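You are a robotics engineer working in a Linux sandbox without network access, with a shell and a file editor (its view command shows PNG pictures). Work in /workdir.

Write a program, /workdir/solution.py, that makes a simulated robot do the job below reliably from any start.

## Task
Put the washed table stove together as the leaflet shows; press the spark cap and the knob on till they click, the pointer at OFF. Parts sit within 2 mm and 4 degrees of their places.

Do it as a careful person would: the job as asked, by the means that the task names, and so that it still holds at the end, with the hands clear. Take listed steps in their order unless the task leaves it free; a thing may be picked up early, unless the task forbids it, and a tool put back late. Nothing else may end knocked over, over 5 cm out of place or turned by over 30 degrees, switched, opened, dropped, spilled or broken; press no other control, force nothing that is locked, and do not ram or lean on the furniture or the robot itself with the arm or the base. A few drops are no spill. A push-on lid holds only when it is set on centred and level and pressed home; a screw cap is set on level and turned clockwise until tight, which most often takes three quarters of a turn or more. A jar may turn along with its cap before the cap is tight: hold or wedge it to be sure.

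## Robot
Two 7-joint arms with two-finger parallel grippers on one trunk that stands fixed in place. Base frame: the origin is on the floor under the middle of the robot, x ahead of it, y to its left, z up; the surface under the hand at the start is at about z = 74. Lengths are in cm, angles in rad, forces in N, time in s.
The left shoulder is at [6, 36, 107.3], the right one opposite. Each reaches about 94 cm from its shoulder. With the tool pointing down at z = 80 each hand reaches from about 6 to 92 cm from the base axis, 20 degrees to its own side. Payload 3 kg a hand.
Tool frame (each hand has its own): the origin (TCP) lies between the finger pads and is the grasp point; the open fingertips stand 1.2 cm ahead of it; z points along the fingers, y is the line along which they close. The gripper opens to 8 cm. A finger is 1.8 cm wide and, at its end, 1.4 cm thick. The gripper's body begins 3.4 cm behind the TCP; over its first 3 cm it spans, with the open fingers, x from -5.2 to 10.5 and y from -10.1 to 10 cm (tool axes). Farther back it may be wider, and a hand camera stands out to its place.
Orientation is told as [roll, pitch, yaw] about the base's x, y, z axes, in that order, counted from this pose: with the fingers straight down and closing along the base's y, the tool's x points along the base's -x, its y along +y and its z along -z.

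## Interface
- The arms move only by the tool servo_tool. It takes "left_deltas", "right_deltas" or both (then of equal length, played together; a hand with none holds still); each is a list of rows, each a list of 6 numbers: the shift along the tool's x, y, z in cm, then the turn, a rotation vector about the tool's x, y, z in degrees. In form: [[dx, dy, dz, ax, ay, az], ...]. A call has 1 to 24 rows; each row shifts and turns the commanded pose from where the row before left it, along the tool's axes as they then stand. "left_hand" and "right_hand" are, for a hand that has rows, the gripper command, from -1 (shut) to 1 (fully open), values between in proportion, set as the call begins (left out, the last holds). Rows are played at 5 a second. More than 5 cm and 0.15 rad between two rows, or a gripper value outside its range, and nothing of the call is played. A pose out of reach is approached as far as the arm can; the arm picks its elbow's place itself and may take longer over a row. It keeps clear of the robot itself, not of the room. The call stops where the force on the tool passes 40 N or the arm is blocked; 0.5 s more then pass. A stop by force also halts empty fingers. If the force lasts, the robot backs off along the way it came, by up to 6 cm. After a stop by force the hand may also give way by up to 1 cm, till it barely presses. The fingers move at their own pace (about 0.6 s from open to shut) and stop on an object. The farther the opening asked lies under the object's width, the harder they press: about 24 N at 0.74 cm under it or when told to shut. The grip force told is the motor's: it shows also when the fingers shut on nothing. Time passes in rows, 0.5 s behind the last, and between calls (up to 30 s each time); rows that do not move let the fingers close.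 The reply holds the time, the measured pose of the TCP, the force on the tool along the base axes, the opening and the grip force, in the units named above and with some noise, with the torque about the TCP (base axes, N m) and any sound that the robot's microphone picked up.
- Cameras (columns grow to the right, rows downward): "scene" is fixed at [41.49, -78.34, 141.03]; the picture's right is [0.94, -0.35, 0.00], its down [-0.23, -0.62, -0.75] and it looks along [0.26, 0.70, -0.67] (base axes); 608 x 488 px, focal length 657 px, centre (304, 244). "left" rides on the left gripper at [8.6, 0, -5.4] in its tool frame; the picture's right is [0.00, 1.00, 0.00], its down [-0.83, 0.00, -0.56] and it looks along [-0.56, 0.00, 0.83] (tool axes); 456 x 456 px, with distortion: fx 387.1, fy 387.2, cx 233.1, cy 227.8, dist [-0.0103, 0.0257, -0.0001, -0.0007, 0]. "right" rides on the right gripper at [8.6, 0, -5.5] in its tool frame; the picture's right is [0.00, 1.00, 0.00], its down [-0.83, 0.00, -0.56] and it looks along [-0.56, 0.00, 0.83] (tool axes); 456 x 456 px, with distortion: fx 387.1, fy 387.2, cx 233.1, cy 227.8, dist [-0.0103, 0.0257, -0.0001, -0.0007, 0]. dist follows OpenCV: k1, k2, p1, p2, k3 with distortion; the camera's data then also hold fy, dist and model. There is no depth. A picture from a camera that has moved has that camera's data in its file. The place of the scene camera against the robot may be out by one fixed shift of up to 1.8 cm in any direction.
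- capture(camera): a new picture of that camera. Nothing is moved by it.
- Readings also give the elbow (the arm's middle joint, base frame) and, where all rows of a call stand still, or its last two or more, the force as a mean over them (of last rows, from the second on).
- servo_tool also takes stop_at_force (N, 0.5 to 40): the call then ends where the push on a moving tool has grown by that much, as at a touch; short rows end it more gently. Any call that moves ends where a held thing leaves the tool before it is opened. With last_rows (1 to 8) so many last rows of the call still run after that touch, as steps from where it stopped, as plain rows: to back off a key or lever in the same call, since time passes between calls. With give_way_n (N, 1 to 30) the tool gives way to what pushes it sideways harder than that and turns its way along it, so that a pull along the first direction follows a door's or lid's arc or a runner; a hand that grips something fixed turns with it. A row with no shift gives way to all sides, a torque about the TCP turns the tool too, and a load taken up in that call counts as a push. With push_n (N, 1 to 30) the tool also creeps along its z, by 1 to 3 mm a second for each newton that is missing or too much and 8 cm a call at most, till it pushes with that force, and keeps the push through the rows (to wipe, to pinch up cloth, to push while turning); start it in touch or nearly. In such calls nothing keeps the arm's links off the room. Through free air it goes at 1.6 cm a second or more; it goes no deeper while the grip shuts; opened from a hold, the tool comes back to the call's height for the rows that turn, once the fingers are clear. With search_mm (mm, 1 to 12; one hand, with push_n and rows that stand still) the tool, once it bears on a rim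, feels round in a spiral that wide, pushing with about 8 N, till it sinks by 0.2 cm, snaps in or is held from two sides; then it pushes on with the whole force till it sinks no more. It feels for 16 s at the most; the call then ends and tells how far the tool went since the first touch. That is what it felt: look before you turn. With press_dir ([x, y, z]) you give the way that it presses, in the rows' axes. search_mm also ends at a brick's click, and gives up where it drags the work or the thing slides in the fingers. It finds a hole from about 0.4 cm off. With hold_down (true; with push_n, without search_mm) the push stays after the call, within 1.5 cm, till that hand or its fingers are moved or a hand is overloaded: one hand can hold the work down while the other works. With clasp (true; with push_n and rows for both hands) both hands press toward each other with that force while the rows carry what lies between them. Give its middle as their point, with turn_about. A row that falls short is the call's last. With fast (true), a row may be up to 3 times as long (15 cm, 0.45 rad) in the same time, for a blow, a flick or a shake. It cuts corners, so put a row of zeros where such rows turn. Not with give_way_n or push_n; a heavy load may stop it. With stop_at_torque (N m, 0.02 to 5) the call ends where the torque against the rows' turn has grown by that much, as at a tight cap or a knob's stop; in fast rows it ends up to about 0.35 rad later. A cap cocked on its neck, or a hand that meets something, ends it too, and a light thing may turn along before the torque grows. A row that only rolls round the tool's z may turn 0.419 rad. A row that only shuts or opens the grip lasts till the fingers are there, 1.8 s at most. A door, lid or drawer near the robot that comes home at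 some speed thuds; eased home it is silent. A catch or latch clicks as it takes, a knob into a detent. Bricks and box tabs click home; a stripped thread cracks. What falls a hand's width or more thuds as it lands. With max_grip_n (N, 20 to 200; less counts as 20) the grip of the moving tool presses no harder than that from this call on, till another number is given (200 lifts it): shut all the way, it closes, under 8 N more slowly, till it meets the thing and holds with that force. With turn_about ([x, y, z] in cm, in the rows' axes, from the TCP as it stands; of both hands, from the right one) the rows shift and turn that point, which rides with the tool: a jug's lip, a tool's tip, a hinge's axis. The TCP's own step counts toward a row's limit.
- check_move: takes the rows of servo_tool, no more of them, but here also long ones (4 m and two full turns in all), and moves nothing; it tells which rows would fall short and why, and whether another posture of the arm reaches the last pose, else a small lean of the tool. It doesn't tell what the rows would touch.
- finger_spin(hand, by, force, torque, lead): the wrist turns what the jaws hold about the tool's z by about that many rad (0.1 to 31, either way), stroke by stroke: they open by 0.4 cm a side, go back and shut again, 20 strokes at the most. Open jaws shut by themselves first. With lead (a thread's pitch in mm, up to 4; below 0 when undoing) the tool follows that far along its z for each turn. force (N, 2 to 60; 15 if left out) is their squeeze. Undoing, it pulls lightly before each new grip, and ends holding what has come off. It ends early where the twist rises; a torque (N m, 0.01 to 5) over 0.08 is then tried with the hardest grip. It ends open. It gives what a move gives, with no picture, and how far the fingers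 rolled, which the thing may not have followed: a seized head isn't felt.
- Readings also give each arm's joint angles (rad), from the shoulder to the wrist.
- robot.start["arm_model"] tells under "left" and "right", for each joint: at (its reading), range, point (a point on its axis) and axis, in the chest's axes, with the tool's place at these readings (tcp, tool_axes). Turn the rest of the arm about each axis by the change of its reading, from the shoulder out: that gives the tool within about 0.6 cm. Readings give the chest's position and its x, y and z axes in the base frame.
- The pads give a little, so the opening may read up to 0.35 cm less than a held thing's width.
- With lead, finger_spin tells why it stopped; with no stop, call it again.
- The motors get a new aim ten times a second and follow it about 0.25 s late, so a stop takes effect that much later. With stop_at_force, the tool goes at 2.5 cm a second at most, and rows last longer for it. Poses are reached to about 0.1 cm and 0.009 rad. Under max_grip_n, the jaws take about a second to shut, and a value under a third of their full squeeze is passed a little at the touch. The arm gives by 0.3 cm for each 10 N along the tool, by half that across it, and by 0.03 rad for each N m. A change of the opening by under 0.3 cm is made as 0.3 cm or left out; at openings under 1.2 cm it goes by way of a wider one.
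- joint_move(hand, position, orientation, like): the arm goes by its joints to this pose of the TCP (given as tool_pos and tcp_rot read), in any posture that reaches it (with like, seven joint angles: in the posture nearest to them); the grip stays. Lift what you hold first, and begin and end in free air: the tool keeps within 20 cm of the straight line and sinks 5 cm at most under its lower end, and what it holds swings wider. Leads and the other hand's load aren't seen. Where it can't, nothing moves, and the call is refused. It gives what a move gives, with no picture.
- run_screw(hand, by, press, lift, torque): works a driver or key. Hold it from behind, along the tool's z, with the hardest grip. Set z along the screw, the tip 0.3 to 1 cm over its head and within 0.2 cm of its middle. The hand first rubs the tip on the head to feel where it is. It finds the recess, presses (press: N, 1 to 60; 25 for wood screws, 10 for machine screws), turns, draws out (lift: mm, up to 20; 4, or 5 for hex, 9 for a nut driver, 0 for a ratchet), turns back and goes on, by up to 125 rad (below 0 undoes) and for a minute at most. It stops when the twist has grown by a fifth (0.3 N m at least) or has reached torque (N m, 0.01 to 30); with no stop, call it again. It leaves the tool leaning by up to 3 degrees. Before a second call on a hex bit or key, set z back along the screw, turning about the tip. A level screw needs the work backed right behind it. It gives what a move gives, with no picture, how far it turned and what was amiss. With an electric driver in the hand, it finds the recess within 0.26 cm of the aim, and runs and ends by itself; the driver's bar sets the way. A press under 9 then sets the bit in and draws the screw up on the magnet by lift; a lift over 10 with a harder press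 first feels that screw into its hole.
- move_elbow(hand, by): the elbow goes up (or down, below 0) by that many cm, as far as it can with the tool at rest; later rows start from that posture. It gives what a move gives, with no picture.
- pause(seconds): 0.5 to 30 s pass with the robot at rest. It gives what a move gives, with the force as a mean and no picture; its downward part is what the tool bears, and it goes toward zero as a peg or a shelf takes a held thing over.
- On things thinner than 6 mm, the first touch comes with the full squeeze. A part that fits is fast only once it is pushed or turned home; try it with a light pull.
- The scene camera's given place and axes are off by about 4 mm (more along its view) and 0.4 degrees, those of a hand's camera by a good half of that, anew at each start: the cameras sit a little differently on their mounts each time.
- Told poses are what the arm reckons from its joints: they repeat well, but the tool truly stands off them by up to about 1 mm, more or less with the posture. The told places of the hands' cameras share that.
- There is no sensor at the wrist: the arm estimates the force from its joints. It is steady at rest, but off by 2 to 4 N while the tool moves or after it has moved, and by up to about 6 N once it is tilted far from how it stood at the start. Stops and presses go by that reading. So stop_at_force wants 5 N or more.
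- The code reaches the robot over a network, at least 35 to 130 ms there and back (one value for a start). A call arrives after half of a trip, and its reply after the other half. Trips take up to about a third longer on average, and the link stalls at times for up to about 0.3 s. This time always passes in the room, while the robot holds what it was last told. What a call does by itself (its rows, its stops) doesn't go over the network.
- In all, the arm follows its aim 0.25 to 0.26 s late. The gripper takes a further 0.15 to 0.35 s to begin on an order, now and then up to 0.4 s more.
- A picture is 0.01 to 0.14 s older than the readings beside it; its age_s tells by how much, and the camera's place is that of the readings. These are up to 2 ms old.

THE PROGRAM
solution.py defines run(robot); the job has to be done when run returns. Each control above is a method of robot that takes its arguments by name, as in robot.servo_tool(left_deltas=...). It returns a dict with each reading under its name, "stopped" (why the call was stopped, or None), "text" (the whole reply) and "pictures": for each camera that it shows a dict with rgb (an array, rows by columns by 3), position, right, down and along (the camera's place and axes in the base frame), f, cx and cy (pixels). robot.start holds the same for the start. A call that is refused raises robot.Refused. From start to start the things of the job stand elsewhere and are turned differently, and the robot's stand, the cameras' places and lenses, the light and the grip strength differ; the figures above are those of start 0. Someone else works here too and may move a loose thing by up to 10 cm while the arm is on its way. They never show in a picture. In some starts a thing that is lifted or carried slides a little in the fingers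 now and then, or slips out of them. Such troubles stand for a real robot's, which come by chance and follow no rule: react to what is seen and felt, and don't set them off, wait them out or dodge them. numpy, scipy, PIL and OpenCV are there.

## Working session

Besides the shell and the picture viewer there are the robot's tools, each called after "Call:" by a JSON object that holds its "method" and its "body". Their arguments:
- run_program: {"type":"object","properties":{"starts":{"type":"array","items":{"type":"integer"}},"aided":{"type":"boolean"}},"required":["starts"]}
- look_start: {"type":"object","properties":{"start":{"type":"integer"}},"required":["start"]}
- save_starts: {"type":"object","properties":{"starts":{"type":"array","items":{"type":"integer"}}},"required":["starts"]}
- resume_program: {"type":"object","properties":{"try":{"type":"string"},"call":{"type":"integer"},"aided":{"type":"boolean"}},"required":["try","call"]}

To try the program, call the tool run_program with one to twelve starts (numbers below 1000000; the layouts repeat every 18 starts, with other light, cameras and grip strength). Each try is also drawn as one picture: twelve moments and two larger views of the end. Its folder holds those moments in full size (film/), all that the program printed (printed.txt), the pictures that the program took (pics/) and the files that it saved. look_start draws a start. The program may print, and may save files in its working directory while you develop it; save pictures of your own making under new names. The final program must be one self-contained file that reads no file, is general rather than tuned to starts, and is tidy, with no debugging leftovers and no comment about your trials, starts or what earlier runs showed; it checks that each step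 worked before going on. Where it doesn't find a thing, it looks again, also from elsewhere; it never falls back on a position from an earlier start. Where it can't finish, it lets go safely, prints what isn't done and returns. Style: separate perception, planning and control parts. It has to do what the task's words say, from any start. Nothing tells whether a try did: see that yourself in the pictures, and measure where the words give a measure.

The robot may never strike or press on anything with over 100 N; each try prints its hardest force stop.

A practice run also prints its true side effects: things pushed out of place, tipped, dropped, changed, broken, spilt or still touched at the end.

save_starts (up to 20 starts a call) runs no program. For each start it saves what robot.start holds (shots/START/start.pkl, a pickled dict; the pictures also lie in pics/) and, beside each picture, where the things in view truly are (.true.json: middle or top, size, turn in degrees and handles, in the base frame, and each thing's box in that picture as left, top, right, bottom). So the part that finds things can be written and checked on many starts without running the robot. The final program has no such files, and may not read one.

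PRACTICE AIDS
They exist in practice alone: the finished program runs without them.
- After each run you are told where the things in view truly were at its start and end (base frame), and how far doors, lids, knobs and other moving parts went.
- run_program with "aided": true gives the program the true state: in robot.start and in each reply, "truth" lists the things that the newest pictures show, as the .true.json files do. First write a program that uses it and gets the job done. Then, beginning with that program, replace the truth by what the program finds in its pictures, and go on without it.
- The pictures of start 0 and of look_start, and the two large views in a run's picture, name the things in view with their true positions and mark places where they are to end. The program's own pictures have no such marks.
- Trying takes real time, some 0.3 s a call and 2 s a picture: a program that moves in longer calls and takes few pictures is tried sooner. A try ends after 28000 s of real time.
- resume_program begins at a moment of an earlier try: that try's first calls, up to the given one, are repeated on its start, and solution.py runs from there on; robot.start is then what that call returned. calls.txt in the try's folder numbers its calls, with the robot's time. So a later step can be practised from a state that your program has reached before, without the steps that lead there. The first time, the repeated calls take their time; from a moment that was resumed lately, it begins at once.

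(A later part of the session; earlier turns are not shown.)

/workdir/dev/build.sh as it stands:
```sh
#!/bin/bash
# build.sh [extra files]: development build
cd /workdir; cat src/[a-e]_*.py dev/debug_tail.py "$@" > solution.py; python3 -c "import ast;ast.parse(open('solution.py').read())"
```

```bash
cd /workdir && bash dev/build.sh && cat dev/s1.py dev/s2.sh dev/hook_drop.py dev/hook_tip.py && ls runs | tail -5
```

```text
"""summary of runs: notable notes, moved things, final truth"""
import sys,glob,pickle,re,os,numpy as np
Z={'blue spill dish':79.7,'burner body':80.5,'small brass crown':82.0,'small flame disc':83.0,'large brass crown':81.4,'black flame ring':82.1,'pan support':82.0,'chrome bezel':79.3,'red spark cap':80.1,'stove knob':80.9}
for d in sorted(glob.glob(f'/workdir/runs/{sys.argv[1]}*')):
    print('==',os.path.basename(d),open(d+'/printed.txt').read().strip()[-200:].replace('\n',' / '))
    L=open(d+'/notes.txt').read().splitlines() if os.path.exists(d+'/notes.txt') else []
    prev=''; last={}
    for l in L:
        m=re.match(r'\[(.*?)\] +(\w+) ?(.*)',l); 
        if not m: continue
        w,r=m.group(2),m.group(3); show=False
        nums=[float(x) for x in re.findall(r'-?\d+\.\d*(?:e-?\d+)?',r)]
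        if w in('spotted','lost','route','draw','eased','tipped','unwind','putback','wall') or (w=='stove' and 'again' in r): show=True
        if w=='set' and ('False' in r or np.hypot(*nums[:2])>0.09): show=True
        if w=='faults' and re.search('perched|turned',r): show=True
        if w=='standing' and nums[4]<0.55: show=True
        if w=='held' and (nums[6]<0.6 or nums[-1]>nums[6]+0.07): show=True
        if w=='calibrated' and nums[6]<0.65: show=True
        if w=='stove' and 'again' not in r and (nums[4]<0.45 or np.hypot(*nums[:2])>0.15): show=True
        if w=='reply' and ('thud' in r or ('stopped' in r and 'as was asked' not in r) or max(abs(x) for x in nums[3:6])>36): show=True
        if w=='seated':
            name=r.split(' [')[0]; last[name]=(np.hypot(*nums[:2]),nums[3],nums[4])
            if nums[4]<0.5: show=True
        if show: print('  ',re.sub(r' +',' ',l)[:190])
    print('   last seen:',' '.join(f"{k.split()[-1]}:{v[0]:.2f}"+(f"/{np.degrees((v[1]+np.pi/4)%(np.pi/2)-np.pi/4):.1f}" if k in('knob','pan support') else '') for k,v in last.items()),L[-1][:16] if L else '')
    if os.path.exists(d+'/log.pkl'):
        T={}
        for e in pickle.load(open(d+'/log.pkl','rb')):
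            for n,t in e['truth'].items():
                c=np.array(t['centre'])
                if n in T and (n in Z or 'stove' in n) and abs(c[2]-T[n][2])<0.2 and np.linalg.norm(c-T[n])>1.5 and (c[2]<77.6 or n=='stove leaflet'): print('   moved',n,T[n],c,'call',e['call'])
                T[n]=c
#!/bin/bash
for d in runs/$1*; do echo == $d; grep -E "SABO|TRUTH|UNFIN|putback|askew|dropped|rival|spotted|draw|eased|route|lost|thud" $d/notes.txt | sed -e 's/np.float64//g; s/array//g; s/  */ /g; s/\(\.[0-9][0-9]\)[0-9]*/\1/g' | cut -c1-${2:-170} | tail -${3:-40}; done


_rng = None
_put0 = Fitter.put_on_seat
def _put(self, arm, part):
    global _rng
    if _rng is None: _rng = np.random.default_rng(int(abs(self.stove[0, 3]) * 1e5) % 9973)
    if part not in _DROPS: return _put0(self, arm, part)
    _DROPS.remove(part)
    tool, _ = plan_setting(arm.reach, self.room(), part, arm.load[1], self.stove @ self.release_pose(part))
    way = unit((arm.pose - tool)[:3, 3] * (1, 1, 0)) * _rng.uniform(1.5, 10)
    end = shifted(tool, way + (0, 0, SEAT_HOVER))
    while self.room().gap(end, arm.opening, arm.load) < 1.3: end = raised(end, 0.5)
    self.travel(arm, end)
    note("SABOTAGE release", part.name, way)
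    if arm.load:
        arm.set_opening(part.grip.free); arm.load = None
    return False
Fitter.put_on_seat = _put
_DROPS = list(LEAFLET_ORDER)
_search0 = Fitter.search
def _search(self):
    before = self.missing; t = _time.process_time()
    try: _search0(self)
    finally:
        for part in before:
            T = [t for n, t in _state['truth'].items() if n.split()[-1] == part.name.split()[-1] and ('small' in n) == (part in (SMALL_CROWN, DISC))]
            note("TRUTH", part.name, T and (T[0]['centre'], T[0].get('tilt')), 'got', part in self.loose and (part.middle(self.loose[part]), round(np.degrees(tilt_of(self.loose[part])))), round(_time.process_time() - t, 1))
Fitter.search = _search
_fit_part1 = Fitter.fit_part
def _fit_part2(self, part):
    try: _fit_part1(self, part)
    except Unfinished as e:
        note("UNFINISHED", e); raise
Fitter.fit_part = _fit_part2


def _tip(self, part):
    global righting_lean
    pose, room = self.loose[part], self.room(part)
    middle, options = carry(pose, (part.height + part.grip.tip) / 2 * UP), []
    yaws = YAWS if not 0.5 < tilt_of(pose) < 3 else np.arctan2(pose[1, 2], pose[0, 2]) + np.array([0, np.pi])
    for side, yaw, (lean, then) in itertools.product(self.reaches, yaws, (LEAN_LIMITS, LEAN_LIMITS[::-1])):
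        tool = hand_pose(middle, yaw, lean)
        tool = raised(tool, max(part.lowest(pose) + 0.2 + fingertip_depth(lean) - middle[2], 0))
        in_hand = inverse(tool) @ pose
        options.append((self.reaches[side].effort(tool) + 50 * (np.pi - tilt_of(hand_pose(0, 0, then) @ in_hand)), (side, inverse(in_hand), then)))
    around = room.handling(part.shape, pose)
    choice = easiest(options, lambda c: crowding(around, pose @ c[1], part.grip.ready, hover_height(part)))[0]
    note("SABOTAGE", part.name, choice and (choice[0], self.reaches[choice[0]].attitude(pose @ choice[1])))
    if not choice: return
    arm = self.arms[choice[0]]
    if self.take(arm, part, choice[1]):
        keep = righting_lean; righting_lean = lambda in_hand: choice[2]
        try: self.put_back(arm)
        finally: righting_lean = keep
        self.lose_sight(part, arm.pose[:3, 3], fallen=True)
    if self.missing: self.search()
    note("TIPPED", part.name, part.middle(self.loose[part]), tilt_of(self.loose[part]), [t for n, t in _state['truth'].items() if n.split()[-1] == part.name.split()[-1] and ('small' in n) == (part in (SMALL_CROWN, DISC))])


_fit_part0 = Fitter.fit_part
def _fit_part(self, part):
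    for _ in range(_TIPS.pop(part, 0)):
        if self.missing: self.search()
        if part in self.loose: _tip(self, part)
    _fit_part0(self, part)
Fitter.fit_part = _fit_part
_TIPS = {SMALL_CROWN: 1, CAP: 1, KNOB: 1}
025_start5
025_start7
026_start4
026_start5
026_start7
```

Call:
{"method": "run_program", "body": {"starts": [63,64,68,69,70,71,55,62,54,56,57,58], "aided": true}}

```text
start 63: the program ran to its end; ended at 878 s after 463 calls; force stops 0; side effects: none; picture: runs/027_start63/film.png
truly, at the start (base frame, cm): blue spill dish middle [68.8, -15.8, 74.7], turned 173.0 degrees; burner body middle [53.6, -12.4, 75.4], turned -84.0 degrees; small brass crown middle [55.5, 24.0, 75.0], turned -161.0 degrees; small flame disc middle [48.2, 21.1, 74.6], turned -60.0 degrees; large brass crown middle [51.4, -24.7, 74.7], turned 130.0 degrees; black flame ring middle [59.0, 36.9, 74.5], turned -135.0 degrees; pan support middle [76.6, 31.9, 77.0], turned 11.0 degrees; chrome bezel middle [66.4, -29.8, 74.3], turned -1.0 degrees; stove knob middle [80.6, -29.0, 75.1], turned 102.0 degrees; red spark cap middle [47.3, 35.3, 74.8], turned -111.0 degrees; table stove middle [63.5, 6.0, 77.5], turned -90.0 degrees; coconut cham-cham middle [56.8, -52.3, 75.5], turned -180.0 degrees; steel katori bowl middle [42.8, -48.5, 75.4], turned 90.0 degrees; sweets plate middle [56.8, -55.0, 74.8], turned 90.0 degrees; stove leaflet middle [84.9, -0.3, 88.7], turned -90.0 degrees; coconut cham-cham middle [56.8, -57.8, 75.5], turned -180.0 degrees
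truly, at the end (base frame, cm): blue spill dish middle [66.0, 6.0, 79.7], turned 172.0 degrees; burner body middle [66.0, 6.1, 80.5], turned -101.0 degrees; small brass crown middle [65.9, 6.0, 82.0], turned 17.0 degrees; small flame disc middle [66.0, 6.0, 83.0], turned -60.0 degrees; large brass crown middle [66.0, 6.0, 81.4], turned 142.0 degrees; black flame ring middle [66.0, 6.0, 82.1], turned -135.0 degrees; pan support middle [66.1, 6.0, 82.0], turned 0.0 degrees; chrome bezel middle [54.2, 0.8, 79.3], turned 29.0 degrees; stove knob middle [54.2, 0.8, 80.9], turned -90.0 degrees; red spark cap middle [54.0, 11.8, 80.1], turned -156.0 degrees; steel katori bowl middle [42.8, -48.5, 75.4], turned 90.0 degrees; table stove middle [63.5, 6.0, 77.5], turned -90.0 degrees; steel katori bowl middle [42.8, -59.5, 75.4], turned 90.0 degrees; coconut cham-cham middle [56.8, -52.3, 75.5], turned -180.0 degrees; sweets plate middle [56.8, -55.0, 74.8], turned 90.0 degrees; coconut cham-cham middle [56.8, -57.8, 75.5], turned -180.0 degrees
The stove is put together.

start 64: the program ran to its end; ended at 594 s after 320 calls; force stops 0; side effects: none; picture: runs/027_start64/film.png
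truly, at the start (base frame, cm): blue spill dish middle [64.9, -8.9, 74.7], turned -90.0 degrees; burner body middle [44.1, -7.4, 75.4], turned 47.0 degrees; small brass crown middle [45.7, 31.9, 75.0], turned 83.0 degrees; small flame disc middle [43.1, 38.4, 74.6], turned -156.0 degrees; large brass crown middle [49.7, -22.1, 74.7], turned 31.0 degrees; black flame ring middle [53.1, 47.5, 74.5], turned -10.0 degrees; pan support middle [60.4, 32.2, 77.0], turned 2.0 degrees; chrome bezel middle [64.3, -24.6, 74.3], turned -91.0 degrees; stove knob middle [71.4, -24.6, 75.1], turned 47.0 degrees; red spark cap middle [49.1, 39.1, 74.8], turned -85.0 degrees; table stove middle [58.5, 11.0, 77.5], turned -90.0 degrees; coconut cham-cham middle [51.8, -47.2, 75.5], turned -180.0 degrees; stove leaflet middle [81.4, 5.3, 88.7], turned -89.0 degrees; sweets plate middle [51.8, -50.0, 74.8], turned 90.0 degrees; coconut cham-cham middle [51.8, -52.7, 75.5], turned -180.0 degrees
truly, at the end (base frame, cm): blue spill dish middle [61.1, 10.9, 79.7], turned -89.0 degrees; burner body middle [61.0, 11.1, 80.5], turned 93.0 degrees; small brass crown middle [61.1, 11.0, 82.0], turned 113.0 degrees; small flame disc middle [61.0, 11.0, 83.0], turned -150.0 degrees; large brass crown middle [61.1, 11.0, 81.4], turned 32.0 degrees; black flame ring middle [61.0, 11.0, 82.1], turned -34.0 degrees; pan support middle [61.0, 11.1, 82.0], turned 0.0 degrees; chrome bezel middle [49.2, 5.8, 79.3], turned -129.0 degrees; stove knob middle [49.2, 5.8, 80.9], turned -90.0 degrees; red spark cap middle [49.0, 16.8, 80.1], turned -128.0 degrees; steel katori bowl middle [37.8, -43.5, 75.4], turned 90.0 degrees; steel katori bowl middle [37.8, -54.5, 75.4], turned 90.0 degrees;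 table stove middle [58.5, 11.0, 77.5], turned -90.0 degrees; coconut cham-cham middle [51.8, -47.2, 75.5], turned -180.0 degrees; coconut cham-cham middle [51.8, -52.7, 75.5], turned -180.0 degrees; sweets plate middle [51.8, -50.0, 74.8], turned 90.0 degrees
The stove is put together.

start 68: the program ran to its end; ended at 562 s after 297 calls; force stops 0; side effects: none; picture: runs/027_start68/film.png
truly, at the start (base frame, cm): blue spill dish middle [71.1, -16.6, 74.7], turned -91.0 degrees; burner body middle [51.4, -10.6, 75.4], turned -87.0 degrees; small brass crown middle [54.7, 27.4, 75.0], turned -88.0 degrees; small flame disc middle [66.3, 23.4, 74.6], turned -101.0 degrees; large brass crown middle [51.1, -23.7, 74.7], turned 110.0 degrees; black flame ring middle [58.7, 36.7, 74.5], turned -155.0 degrees; pan support middle [81.1, 31.8, 77.0], turned 80.0 degrees; chrome bezel middle [56.5, -34.9, 74.3], turned -118.0 degrees; stove knob middle [60.4, -25.4, 75.1], turned 178.0 degrees; red spark cap middle [57.9, 22.3, 74.8], turned -26.0 degrees; table stove middle [63.5, 6.0, 77.5], turned -90.0 degrees; press handle middle [54.8, 54.3, 74.8], turned -180.0 degrees; steel katori bowl middle [42.8, -48.5, 75.4], turned 90.0 degrees; steel noodle bowl middle [41.8, 55.3, 75.4], turned -90.0 degrees
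truly, at the end (base frame, cm): blue spill dish middle [66.0, 6.0, 79.7], turned -91.0 degrees; burner body middle [66.0, 6.0, 80.5], turned -102.0 degrees; small brass crown middle [65.9, 6.0, 82.0], turned -41.0 degrees; small flame disc middle [66.0, 6.0, 83.0], turned -22.0 degrees; large brass crown middle [66.0, 5.9, 81.4], turned 113.0 degrees; black flame ring middle [66.0, 6.0, 82.1], turned 167.0 degrees; pan support middle [66.0, 6.0, 82.0], turned 0.0 degrees; chrome bezel middle [54.2, 0.8, 79.3], turned -88.0 degrees; stove knob middle [54.2, 0.8, 80.9], turned -90.0 degrees; red spark cap middle [54.0, 11.8, 80.1], turned 19.0 degrees; steel katori bowl middle [42.8, -48.5, 75.4], turned 90.0 degrees; table stove middle [63.5, 6.0, 77.5], turned -90.0 degrees; steel katori bowl middle [42.8, -59.5, 75.4], turned 90.0 degrees; coconut cham-cham middle [56.8, -52.3, 75.5], turned -180.0 degrees; sweets plate middle [56.8, -55.0, 74.8], turned 90.0 degrees; coconut cham-cham middle [56.8, -57.8, 75.5], turned -180.0 degrees
The stove is put together.

start 69: the program ran to its end; ended at 570 s after 306 calls; force stops 0; side effects: none; picture: runs/027_start69/film.png
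truly, at the start (base frame, cm): blue spill dish middle [69.1, -23.5, 74.7], turned -87.0 degrees; burner body middle [51.7, -21.4, 75.4], turned -94.0 degrees; small brass crown middle [62.1, 17.9, 75.0], turned -87.0 degrees; small flame disc middle [52.9, 12.9, 74.6], turned -135.0 degrees; large brass crown middle [54.4, -39.2, 74.7], turned -142.0 degrees; black flame ring middle [58.1, 30.3, 74.5], turned 76.0 degrees; pan support middle [77.6, 22.6, 77.0], turned -146.0 degrees; chrome bezel middle [67.2, -36.3, 74.3], turned 168.0 degrees; stove knob middle [75.2, -39.7, 75.1], turned 25.0 degrees; red spark cap middle [55.9, 21.7, 74.8], turned -90.0 degrees; table stove middle [63.5, -4.0, 77.5], turned -90.0 degrees; stove leaflet middle [86.4, -12.0, 88.7], turned -90.0 degrees; coconut cham-cham middle [56.8, -62.3, 75.5], turned -180.0 degrees; steel katori bowl middle [42.8, -58.5, 75.4], turned 90.0 degrees; sweets plate middle [56.8, -65.0, 74.8], turned 90.0 degrees; coconut cham-cham middle [56.8, -67.8, 75.5], turned -180.0 degrees
truly, at the end (base frame, cm): blue spill dish middle [65.9, -3.9, 79.7], turned -85.0 degrees; burner body middle [66.0, -4.0, 80.5], turned -107.0 degrees; small brass crown middle [66.0, -3.9, 82.0], turned -116.0 degrees; small flame disc middle [66.0, -4.0, 83.0], turned -105.0 degrees; large brass crown middle [66.0, -4.1, 81.4], turned -96.0 degrees; black flame ring middle [65.9, -4.0, 82.1], turned 44.0 degrees; pan support middle [66.1, -4.0, 82.0], turned 180.0 degrees; chrome bezel middle [54.2, -9.2, 79.3], turned -163.0 degrees; stove knob middle [54.2, -9.2, 80.9], turned -90.0 degrees; red spark cap middle [54.0, 1.8, 80.1], turned -135.0 degrees; dough roll middle [31.3, 45.3, 76.4], turned -90.0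 degrees; steel noodle bowl middle [41.8, 45.3, 75.4], turned -90.0 degrees; steel barrel middle [39.8, 54.8, 76.6], turned -90.0 degrees; dough saucer middle [31.3, 45.3, 74.6], turned 90.0 degrees; table stove middle [63.5, -4.0, 77.5], turned -90.0 degrees; press handle middle [54.8, 44.3, 74.8], turned -180.0 degrees
The stove is put together.

start 70: the program ran to its end; ended at 642 s after 332 calls; force stops 0; side effects: none; picture: runs/027_start70/film.png
truly, at the start (base frame, cm): blue spill dish middle [67.3, -16.9, 74.7], turned -92.0 degrees; burner body middle [52.0, -12.2, 75.4], turned -166.0 degrees; small brass crown middle [71.1, 21.0, 75.0], turned -60.0 degrees; small flame disc middle [52.9, 24.4, 74.6], turned 25.0 degrees; large brass crown middle [52.5, -26.7, 74.7], turned 78.0 degrees; black flame ring middle [48.1, 37.8, 74.5], turned -13.0 degrees; pan support middle [76.8, 36.5, 77.0], turned -140.0 degrees; chrome bezel middle [70.0, -33.0, 74.3], turned -28.0 degrees; stove knob middle [86.1, -29.0, 75.1], turned -95.0 degrees; red spark cap middle [46.7, 10.8, 74.8], turned -50.0 degrees; table stove middle [63.5, 6.0, 77.5], turned -90.0 degrees; stove leaflet middle [86.4, 1.0, 88.7], turned -90.0 degrees; coconut cham-cham middle [56.8, -52.2, 75.5], turned -180.0 degrees; steel katori bowl middle [42.8, -48.5, 75.4], turned 90.0 degrees; sweets plate middle [56.8, -55.0, 74.8], turned 90.0 degrees; coconut cham-cham middle [56.8, -57.7, 75.5], turned -180.0 degrees
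truly, at the end (base frame, cm): blue spill dish middle [65.9, 6.0, 79.7], turned -91.0 degrees; burner body middle [66.0, 6.0, 80.5], turned 165.0 degrees; small brass crown middle [66.0, 6.0, 82.0], turned 1.0 degrees; small flame disc middle [66.0, 6.0, 83.0], turned 71.0 degrees; large brass crown middle [66.1, 6.0, 81.4], turned 109.0 degrees; black flame ring middle [66.0, 6.0, 82.1], turned -27.0 degrees; pan support middle [66.0, 6.1, 82.0], turned 180.0 degrees; chrome bezel middle [54.1, 0.8, 79.3], turned 18.0 degrees; stove knob middle [54.2, 0.8, 80.9], turned -91.0 degrees; red spark cap middle [54.0, 11.8, 80.1], turned -95.0 degrees; steel katori bowl middle [42.8, -48.5, 75.4], turned 90.0 degrees; table stove middle [63.5, 6.0, 77.5], turned -90.0 degrees; steel katori bowl middle [42.8, -59.5, 75.4], turned 90.0 degrees; coconut cham-cham middle [56.8, -52.2, 75.5], turned -180.0 degrees; sweets plate middle [56.8, -55.0, 74.8], turned 90.0 degrees; coconut cham-cham middle [56.8, -57.7, 75.5], turned -180.0 degrees
The stove is put together.

start 71: the program ran to its end; ended at 516 s after 272 calls; force stops 0; side effects: none; picture: runs/027_start71/film.png
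truly, at the start (base frame, cm): blue spill dish middle [73.5, -10.6, 74.7], turned -89.0 degrees; burner body middle [57.5, -6.4, 75.4], turned -82.0 degrees; small brass crown middle [70.0, 26.3, 75.0], turned 116.0 degrees; small flame disc middle [54.1, 33.1, 74.6], turned -142.0 degrees; large brass crown middle [54.8, -20.0, 74.7], turned 145.0 degrees; black flame ring middle [67.9, 42.7, 74.5], turned -25.0 degrees; pan support middle [85.9, 35.6, 77.0], turned 3.0 degrees; chrome bezel middle [67.4, -22.9, 74.3], turned 102.0 degrees; stove knob middle [83.6, -25.1, 75.1], turned 176.0 degrees; red spark cap middle [64.0, 28.1, 74.8], turned -146.0 degrees; steel katori bowl middle [47.8, -43.5, 75.4], turned 90.0 degrees; coconut cham-cham middle [61.8, -47.2, 75.5], turned -180.0 degrees; sweets plate middle [61.8, -50.0, 74.8], turned 90.0 degrees; table stove middle [68.5, 11.0, 77.5], turned -90.0 degrees
truly, at the end (base frame, cm): blue spill dish middle [71.0, 11.0, 79.7], turned -89.0 degrees; burner body middle [71.0, 11.0, 80.5], turned -53.0 degrees; small brass crown middle [71.0, 11.0, 82.0], turned -155.0 degrees; small flame disc middle [71.0, 11.0, 83.0], turned -128.0 degrees; large brass crown middle [71.1, 10.9, 81.4], turned 107.0 degrees; black flame ring middle [71.1, 11.0, 82.1], turned -21.0 degrees; pan support middle [71.0, 11.0, 82.0], turned 0.0 degrees; chrome bezel middle [59.2, 5.9, 79.3], turned 132.0 degrees; stove knob middle [59.2, 5.8, 80.9], turned -90.0 degrees; red spark cap middle [59.0, 16.8, 80.1], turned -96.0 degrees; steel katori bowl middle [47.8, -43.5, 75.4], turned 90.0 degrees; table stove middle [68.5, 11.0, 77.5], turned -90.0 degrees; steel katori bowl middle [47.8, -54.5, 75.4], turned 90.0 degrees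; coconut cham-cham middle [61.8, -47.2, 75.5], turned -180.0 degrees; coconut cham-cham middle [61.8, -52.7, 75.5], turned -180.0 degrees; sweets plate middle [61.8, -50.0, 74.8], turned 90.0 degrees
The stove is put together.

start 55: the program ran to its end; ended at 571 s after 308 calls; force stops 0; side effects: none; picture: runs/027_start55/film.png
truly, at the start (base frame, cm): blue spill dish middle [65.4, -9.4, 74.7], turned -96.0 degrees; burner body middle [46.2, -7.7, 75.4], turned -87.0 degrees; small brass crown middle [45.1, 25.3, 75.0], turned -92.0 degrees; small flame disc middle [59.5, 47.1, 74.6], turned 96.0 degrees; large brass crown middle [47.5, -27.9, 74.7], turned -67.0 degrees; black flame ring middle [50.6, 36.5, 74.5], turned -34.0 degrees; pan support middle [73.9, 36.3, 77.0], turned 9.0 degrees; chrome bezel middle [48.2, -18.1, 74.3], turned 88.0 degrees; stove knob middle [67.9, -22.8, 75.1], turned 119.0 degrees; red spark cap middle [51.4, 25.4, 74.8], turned -157.0 degrees; table stove middle [58.5, 11.0, 77.5], turned -90.0 degrees; stove leaflet middle [81.9, 0.5, 88.7], turned -90.0 degrees; sweets plate middle [51.8, -50.0, 74.8], turned 90.0 degrees; steel katori bowl middle [37.8, -43.5, 75.4], turned 90.0 degrees
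truly, at the end (base frame, cm): blue spill dish middle [60.9, 11.0, 79.7], turned -96.0 degrees; burner body middle [61.0, 11.0, 80.5], turned -38.0 degrees; small brass crown middle [61.0, 11.0, 82.0], turned 178.0 degrees; small flame disc middle [61.0, 11.0, 83.0], turned 81.0 degrees; large brass crown middle [60.9, 11.0, 81.4], turned -67.0 degrees; black flame ring middle [61.0, 11.0, 82.1], turned -35.0 degrees; pan support middle [61.0, 11.0, 82.0], turned 0.0 degrees; chrome bezel middle [49.2, 5.8, 79.3], turned 118.0 degrees; stove knob middle [49.2, 5.8, 80.9], turned -90.0 degrees; red spark cap middle [49.0, 16.8, 80.1], turned -112.0 degrees; steel katori bowl middle [37.8, -43.5, 75.4], turned 90.0 degrees; steel katori bowl middle [37.8, -54.5, 75.4], turned 90.0 degrees; table stove middle [58.5, 11.0, 77.5], turned -90.0 degrees; coconut cham-cham middle [51.8, -47.2, 75.5], turned -180.0 degrees; coconut cham-cham middle [51.8, -52.7, 75.5], turned -180.0 degrees; sweets plate middle [51.8, -50.0, 74.8], turned 90.0 degrees
The stove is put together.

start 62: the program ran to its end; ended at 615 s after 328 calls; force stops 1, the hardest at 50 N; side effects: none; picture: runs/027_start62/film.png
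truly, at the start (base frame, cm): blue spill dish middle [58.6, -3.0, 74.7], turned -93.0 degrees; burner body middle [44.4, -2.8, 75.4], turned -85.0 degrees; small brass crown middle [69.6, 37.8, 75.0], turned -21.0 degrees; small flame disc middle [40.7, 35.3, 74.6], turned -124.0 degrees; large brass crown middle [40.4, -23.0, 74.7], turned -68.0 degrees; black flame ring middle [43.4, 56.4, 74.5], turned -166.0 degrees; pan support middle [56.6, 38.8, 77.0], turned -85.0 degrees; chrome bezel middle [40.8, -12.5, 74.3], turned 151.0 degrees; stove knob middle [61.2, -15.6, 75.1], turned -85.0 degrees; red spark cap middle [63.7, 51.8, 74.8], turned -173.0 degrees; table stove middle [53.5, 16.0, 77.5], turned -90.0 degrees; stove leaflet middle [76.4, 8.0, 88.7], turned -90.0 degrees
truly, at the end (base frame, cm): blue spill dish middle [56.0, 16.0, 79.7], turned -79.0 degrees; burner body middle [56.1, 16.0, 80.5], turned -40.0 degrees; small brass crown middle [56.0, 16.0, 82.0], turned 174.0 degrees; small flame disc middle [56.0, 16.0, 83.0], turned -93.0 degrees; large brass crown middle [56.0, 16.0, 81.4], turned -23.0 degrees; black flame ring middle [56.0, 16.0, 82.1], turned 180.0 degrees; pan support middle [56.0, 16.1, 82.0], turned -90.0 degrees; chrome bezel middle [44.1, 10.8, 79.3], turned -164.0 degrees; stove knob middle [44.2, 10.8, 80.9], turned -90.0 degrees; red spark cap middle [44.0, 21.8, 80.1], turned 142.0 degrees; steel katori bowl middle [32.8, -49.5, 75.4], turned 90.0 degrees; coconut cham-cham middle [46.8, -47.8, 75.5], turned -180.0 degrees; coconut cham-cham middle [46.8, -42.3, 75.5], turned -180.0 degrees; steel katori bowl middle [32.8, -38.5, 75.4], turned 90.0 degrees; sweets plate middle [46.8, -45.0, 74.8], turned 90.0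 degrees; table stove middle [53.5, 16.0, 77.5], turned -90.0 degrees
The stove is put together.

start 54: the program ran to its end; ended at 822 s after 432 calls; force stops 0; side effects: none; picture: runs/027_start54/film.png
truly, at the start (base frame, cm): blue spill dish middle [73.0, -25.1, 74.7], turned -96.0 degrees; burner body middle [57.6, -26.2, 75.4], turned -134.0 degrees; small brass crown middle [66.2, 13.8, 75.0], turned -85.0 degrees; small flame disc middle [60.0, 11.3, 74.6], turned 5.0 degrees; large brass crown middle [60.5, -39.5, 74.7], turned 108.0 degrees; black flame ring middle [58.9, 28.3, 74.5], turned -32.0 degrees; pan support middle [80.3, 24.2, 77.0], turned 87.0 degrees; chrome bezel middle [77.0, -38.7, 74.3], turned -82.0 degrees; stove knob middle [83.7, -39.5, 75.1], turned 98.0 degrees; red spark cap middle [52.5, 1.2, 74.8], turned 92.0 degrees; press handle middle [59.8, 44.3, 74.8], turned -180.0 degrees; table stove middle [68.5, -4.0, 77.5], turned -90.0 degrees; steel katori bowl middle [47.8, -58.5, 75.4], turned 90.0 degrees; coconut cham-cham middle [61.8, -62.3, 75.5], turned -180.0 degrees; steel noodle bowl middle [46.8, 45.3, 75.4], turned -90.0 degrees; sweets plate middle [61.8, -65.0, 74.8], turned 90.0 degrees
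truly, at the end (base frame, cm): blue spill dish middle [71.0, -4.0, 79.7], turned -96.0 degrees; burner body middle [71.0, -4.1, 80.5], turned -135.0 degrees; small brass crown middle [71.0, -4.0, 82.0], turned 103.0 degrees; small flame disc middle [71.0, -4.0, 83.0], turned -86.0 degrees; large brass crown middle [71.0, -4.0, 81.4], turned 125.0 degrees; black flame ring middle [71.0, -4.0, 82.1], turned -31.0 degrees; pan support middle [71.0, -4.0, 82.0], turned 90.0 degrees; chrome bezel middle [59.2, -9.2, 79.3], turned -52.0 degrees; stove knob middle [59.2, -9.2, 80.9], turned -89.0 degrees; red spark cap middle [59.0, 1.8, 80.1], turned 69.0 degrees; dough roll middle [36.3, 45.3, 76.4], turned -90.0 degrees; dough saucer middle [36.3, 45.3, 74.6], turned 90.0 degrees; steel barrel middle [44.8, 54.8, 76.6], turned -90.0 degrees; steel noodle bowl middle [46.8, 45.3, 75.4], turned -90.0 degrees; wooden piston middle [35.8, 54.8, 75.6], turned -90.0 degrees; table stove middle [68.5, -4.0, 77.5], turned -90.0 degrees
The stove is put together.

start 56: the program ran to its end; ended at 587 s after 313 calls; force stops 0; side effects: none; picture: runs/027_start56/film.png
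truly, at the start (base frame, cm): blue spill dish middle [68.8, -24.5, 74.7], turned -95.0 degrees; burner body middle [52.8, -24.6, 75.4], turned -177.0 degrees; small brass crown middle [63.7, 11.3, 75.0], turned 64.0 degrees; small flame disc middle [52.8, 12.2, 74.6], turned -124.0 degrees; large brass crown middle [54.8, -38.6, 74.7], turned 96.0 degrees; black flame ring middle [50.2, 28.3, 74.5], turned -130.0 degrees; pan support middle [68.9, 28.8, 77.0], turned -20.0 degrees; chrome bezel middle [81.4, -40.7, 74.3], turned 92.0 degrees; stove knob middle [73.0, -36.2, 75.1], turned 12.0 degrees; red spark cap middle [46.4, 4.4, 74.8], turned -104.0 degrees; table stove middle [63.5, -4.0, 77.5], turned -90.0 degrees; press handle middle [54.8, 44.3, 74.8], turned -180.0 degrees; steel katori bowl middle [42.8, -58.5, 75.4], turned 90.0 degrees; steel noodle bowl middle [41.8, 45.3, 75.4], turned -90.0 degrees; coconut cham-cham middle [56.8, -62.2, 75.5], turned -180.0 degrees
truly, at the end (base frame, cm): blue spill dish middle [65.9, -4.0, 79.7], turned -96.0 degrees; burner body middle [66.0, -4.1, 80.5], turned 176.0 degrees; small brass crown middle [65.9, -4.0, 82.0], turned 131.0 degrees; small flame disc middle [66.0, -4.1, 83.0], turned -59.0 degrees; large brass crown middle [66.0, -4.1, 81.4], turned 89.0 degrees; black flame ring middle [65.9, -4.0, 82.1], turned 179.0 degrees; pan support middle [66.0, -4.0, 82.0], turned -90.0 degrees; chrome bezel middle [54.2, -9.2, 79.3], turned 76.0 degrees; stove knob middle [54.2, -9.2, 80.9], turned -89.0 degrees; red spark cap middle [54.0, 1.8, 80.1], turned -149.0 degrees; dough roll middle [31.3, 45.3, 76.4], turned -90.0 degrees; steel noodle bowl middle [41.8, 45.3, 75.4], turned -90.0 degrees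; steel barrel middle [39.8, 54.8, 76.6], turned -90.0 degrees; dough saucer middle [31.3, 45.3, 74.6], turned 90.0 degrees; wooden piston middle [30.8, 54.8, 75.6], turned -90.0 degrees; table stove middle [63.5, -4.0, 77.5], turned -90.0 degrees
The stove is put together.

start 57: the program ran to its end; ended at 640 s after 342 calls; force stops 0; side effects: none; picture: runs/027_start57/film.png
truly, at the start (base frame, cm): blue spill dish middle [74.3, -15.5, 74.7], turned -87.0 degrees; burner body middle [57.2, -12.7, 75.4], turned -87.0 degrees; small brass crown middle [70.1, 23.6, 75.0], turned 74.0 degrees; small flame disc middle [57.6, 21.7, 74.6], turned -76.0 degrees; large brass crown middle [55.4, -23.2, 74.7], turned -88.0 degrees; black flame ring middle [66.8, 37.2, 74.5], turned 8.0 degrees; pan support middle [86.4, 32.2, 77.0], turned -166.0 degrees; chrome bezel middle [82.3, -29.1, 74.3], turned -29.0 degrees; stove knob middle [67.1, -32.4, 75.1], turned 159.0 degrees; red spark cap middle [63.0, 24.5, 74.8], turned -99.0 degrees; table stove middle [68.5, 6.0, 77.5], turned -90.0 degrees; steel katori bowl middle [47.8, -48.5, 75.4], turned 90.0 degrees; sweets plate middle [61.8, -55.0, 74.8], turned 90.0 degrees; stove leaflet middle [91.1, -2.1, 88.7], turned -88.0 degrees; press handle middle [59.8, 54.3, 74.8], turned -180.0 degrees
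truly, at the end (base frame, cm): blue spill dish middle [71.0, 6.0, 79.7], turned -89.0 degrees; burner body middle [71.0, 6.0, 80.5], turned -24.0 degrees; small brass crown middle [71.1, 6.0, 82.0], turned 74.0 degrees; small flame disc middle [71.0, 6.0, 83.0], turned -163.0 degrees; large brass crown middle [71.0, 6.0, 81.4], turned -71.0 degrees; black flame ring middle [71.0, 6.0, 82.1], turned 7.0 degrees; pan support middle [71.0, 6.1, 82.0], turned 180.0 degrees; chrome bezel middle [59.3, 0.8, 79.3], turned -14.0 degrees; stove knob middle [59.2, 0.8, 80.9], turned -90.0 degrees; red spark cap middle [59.0, 11.8, 80.1], turned -69.0 degrees; steel katori bowl middle [47.8, -48.5, 75.4], turned 90.0 degrees; table stove middle [68.5, 6.0, 77.5], turned -90.0 degrees; steel katori bowl middle [47.8, -59.5, 75.4], turned 90.0 degrees; coconut cham-cham middle [61.8, -52.2, 75.5], turned -180.0 degrees; sweets plate middle [61.8, -55.0, 74.8], turned 90.0 degrees; coconut cham-cham middle [61.8, -57.7, 75.5], turned -180.0 degrees
Stopped: the stove is not to be found again
The stove is put together.

start 58: the program ran to its end; ended at 594 s after 293 calls; force stops 0; side effects: none; picture: runs/027_start58/film.png
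truly, at the start (base frame, cm): blue spill dish middle [73.1, -19.9, 74.7], turned -90.0 degrees; burner body middle [57.1, -16.7, 75.4], turned 157.0 degrees; small brass crown middle [60.2, 37.1, 75.0], turned 60.0 degrees; small flame disc middle [58.8, 15.9, 74.6], turned -95.0 degrees; large brass crown middle [58.6, -32.1, 74.7], turned 151.0 degrees; black flame ring middle [56.5, 28.5, 74.5], turned 89.0 degrees; pan support middle [74.9, 23.4, 77.0], turned -90.0 degrees; chrome bezel middle [72.0, -39.5, 74.3], turned -84.0 degrees; stove knob middle [81.8, -32.7, 75.1], turned -34.0 degrees; red spark cap middle [76.3, 34.9, 74.8], turned -112.0 degrees; table stove middle [68.5, 1.0, 77.5], turned -90.0 degrees
truly, at the end (base frame, cm): blue spill dish middle [71.0, 1.0, 79.7], turned -91.0 degrees; burner body middle [71.0, 1.0, 80.5], turned 174.0 degrees; small brass crown middle [71.0, 1.0, 82.0], turned 46.0 degrees; small flame disc middle [71.0, 1.0, 83.0], turned -97.0 degrees; large brass crown middle [71.0, 1.0, 81.4], turned 152.0 degrees; black flame ring middle [71.1, 1.0, 82.1], turned 89.0 degrees; pan support middle [71.1, 1.1, 82.0], turned -90.0 degrees; chrome bezel middle [59.2, -4.1, 79.3], turned -54.0 degrees; stove knob middle [59.2, -4.2, 80.9], turned -90.0 degrees; red spark cap middle [59.0, 6.8, 80.1], turned -156.0 degrees; table stove middle [68.5, 1.0, 77.5], turned -90.0 degrees; steel katori bowl middle [47.8, -53.5, 75.4], turned 90.0 degrees; steel katori bowl middle [47.8, -64.5, 75.4], turned 90.0 degrees; coconut cham-cham middle [61.8, -57.2, 75.5], turned -180.0 degrees; stove leaflet middle [91.8, -4.5, 88.7], turned -89.0 degrees; sweets plate middle [61.8, -60.0, 74.8], turned 90.0 degrees
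The stove is put together.
```

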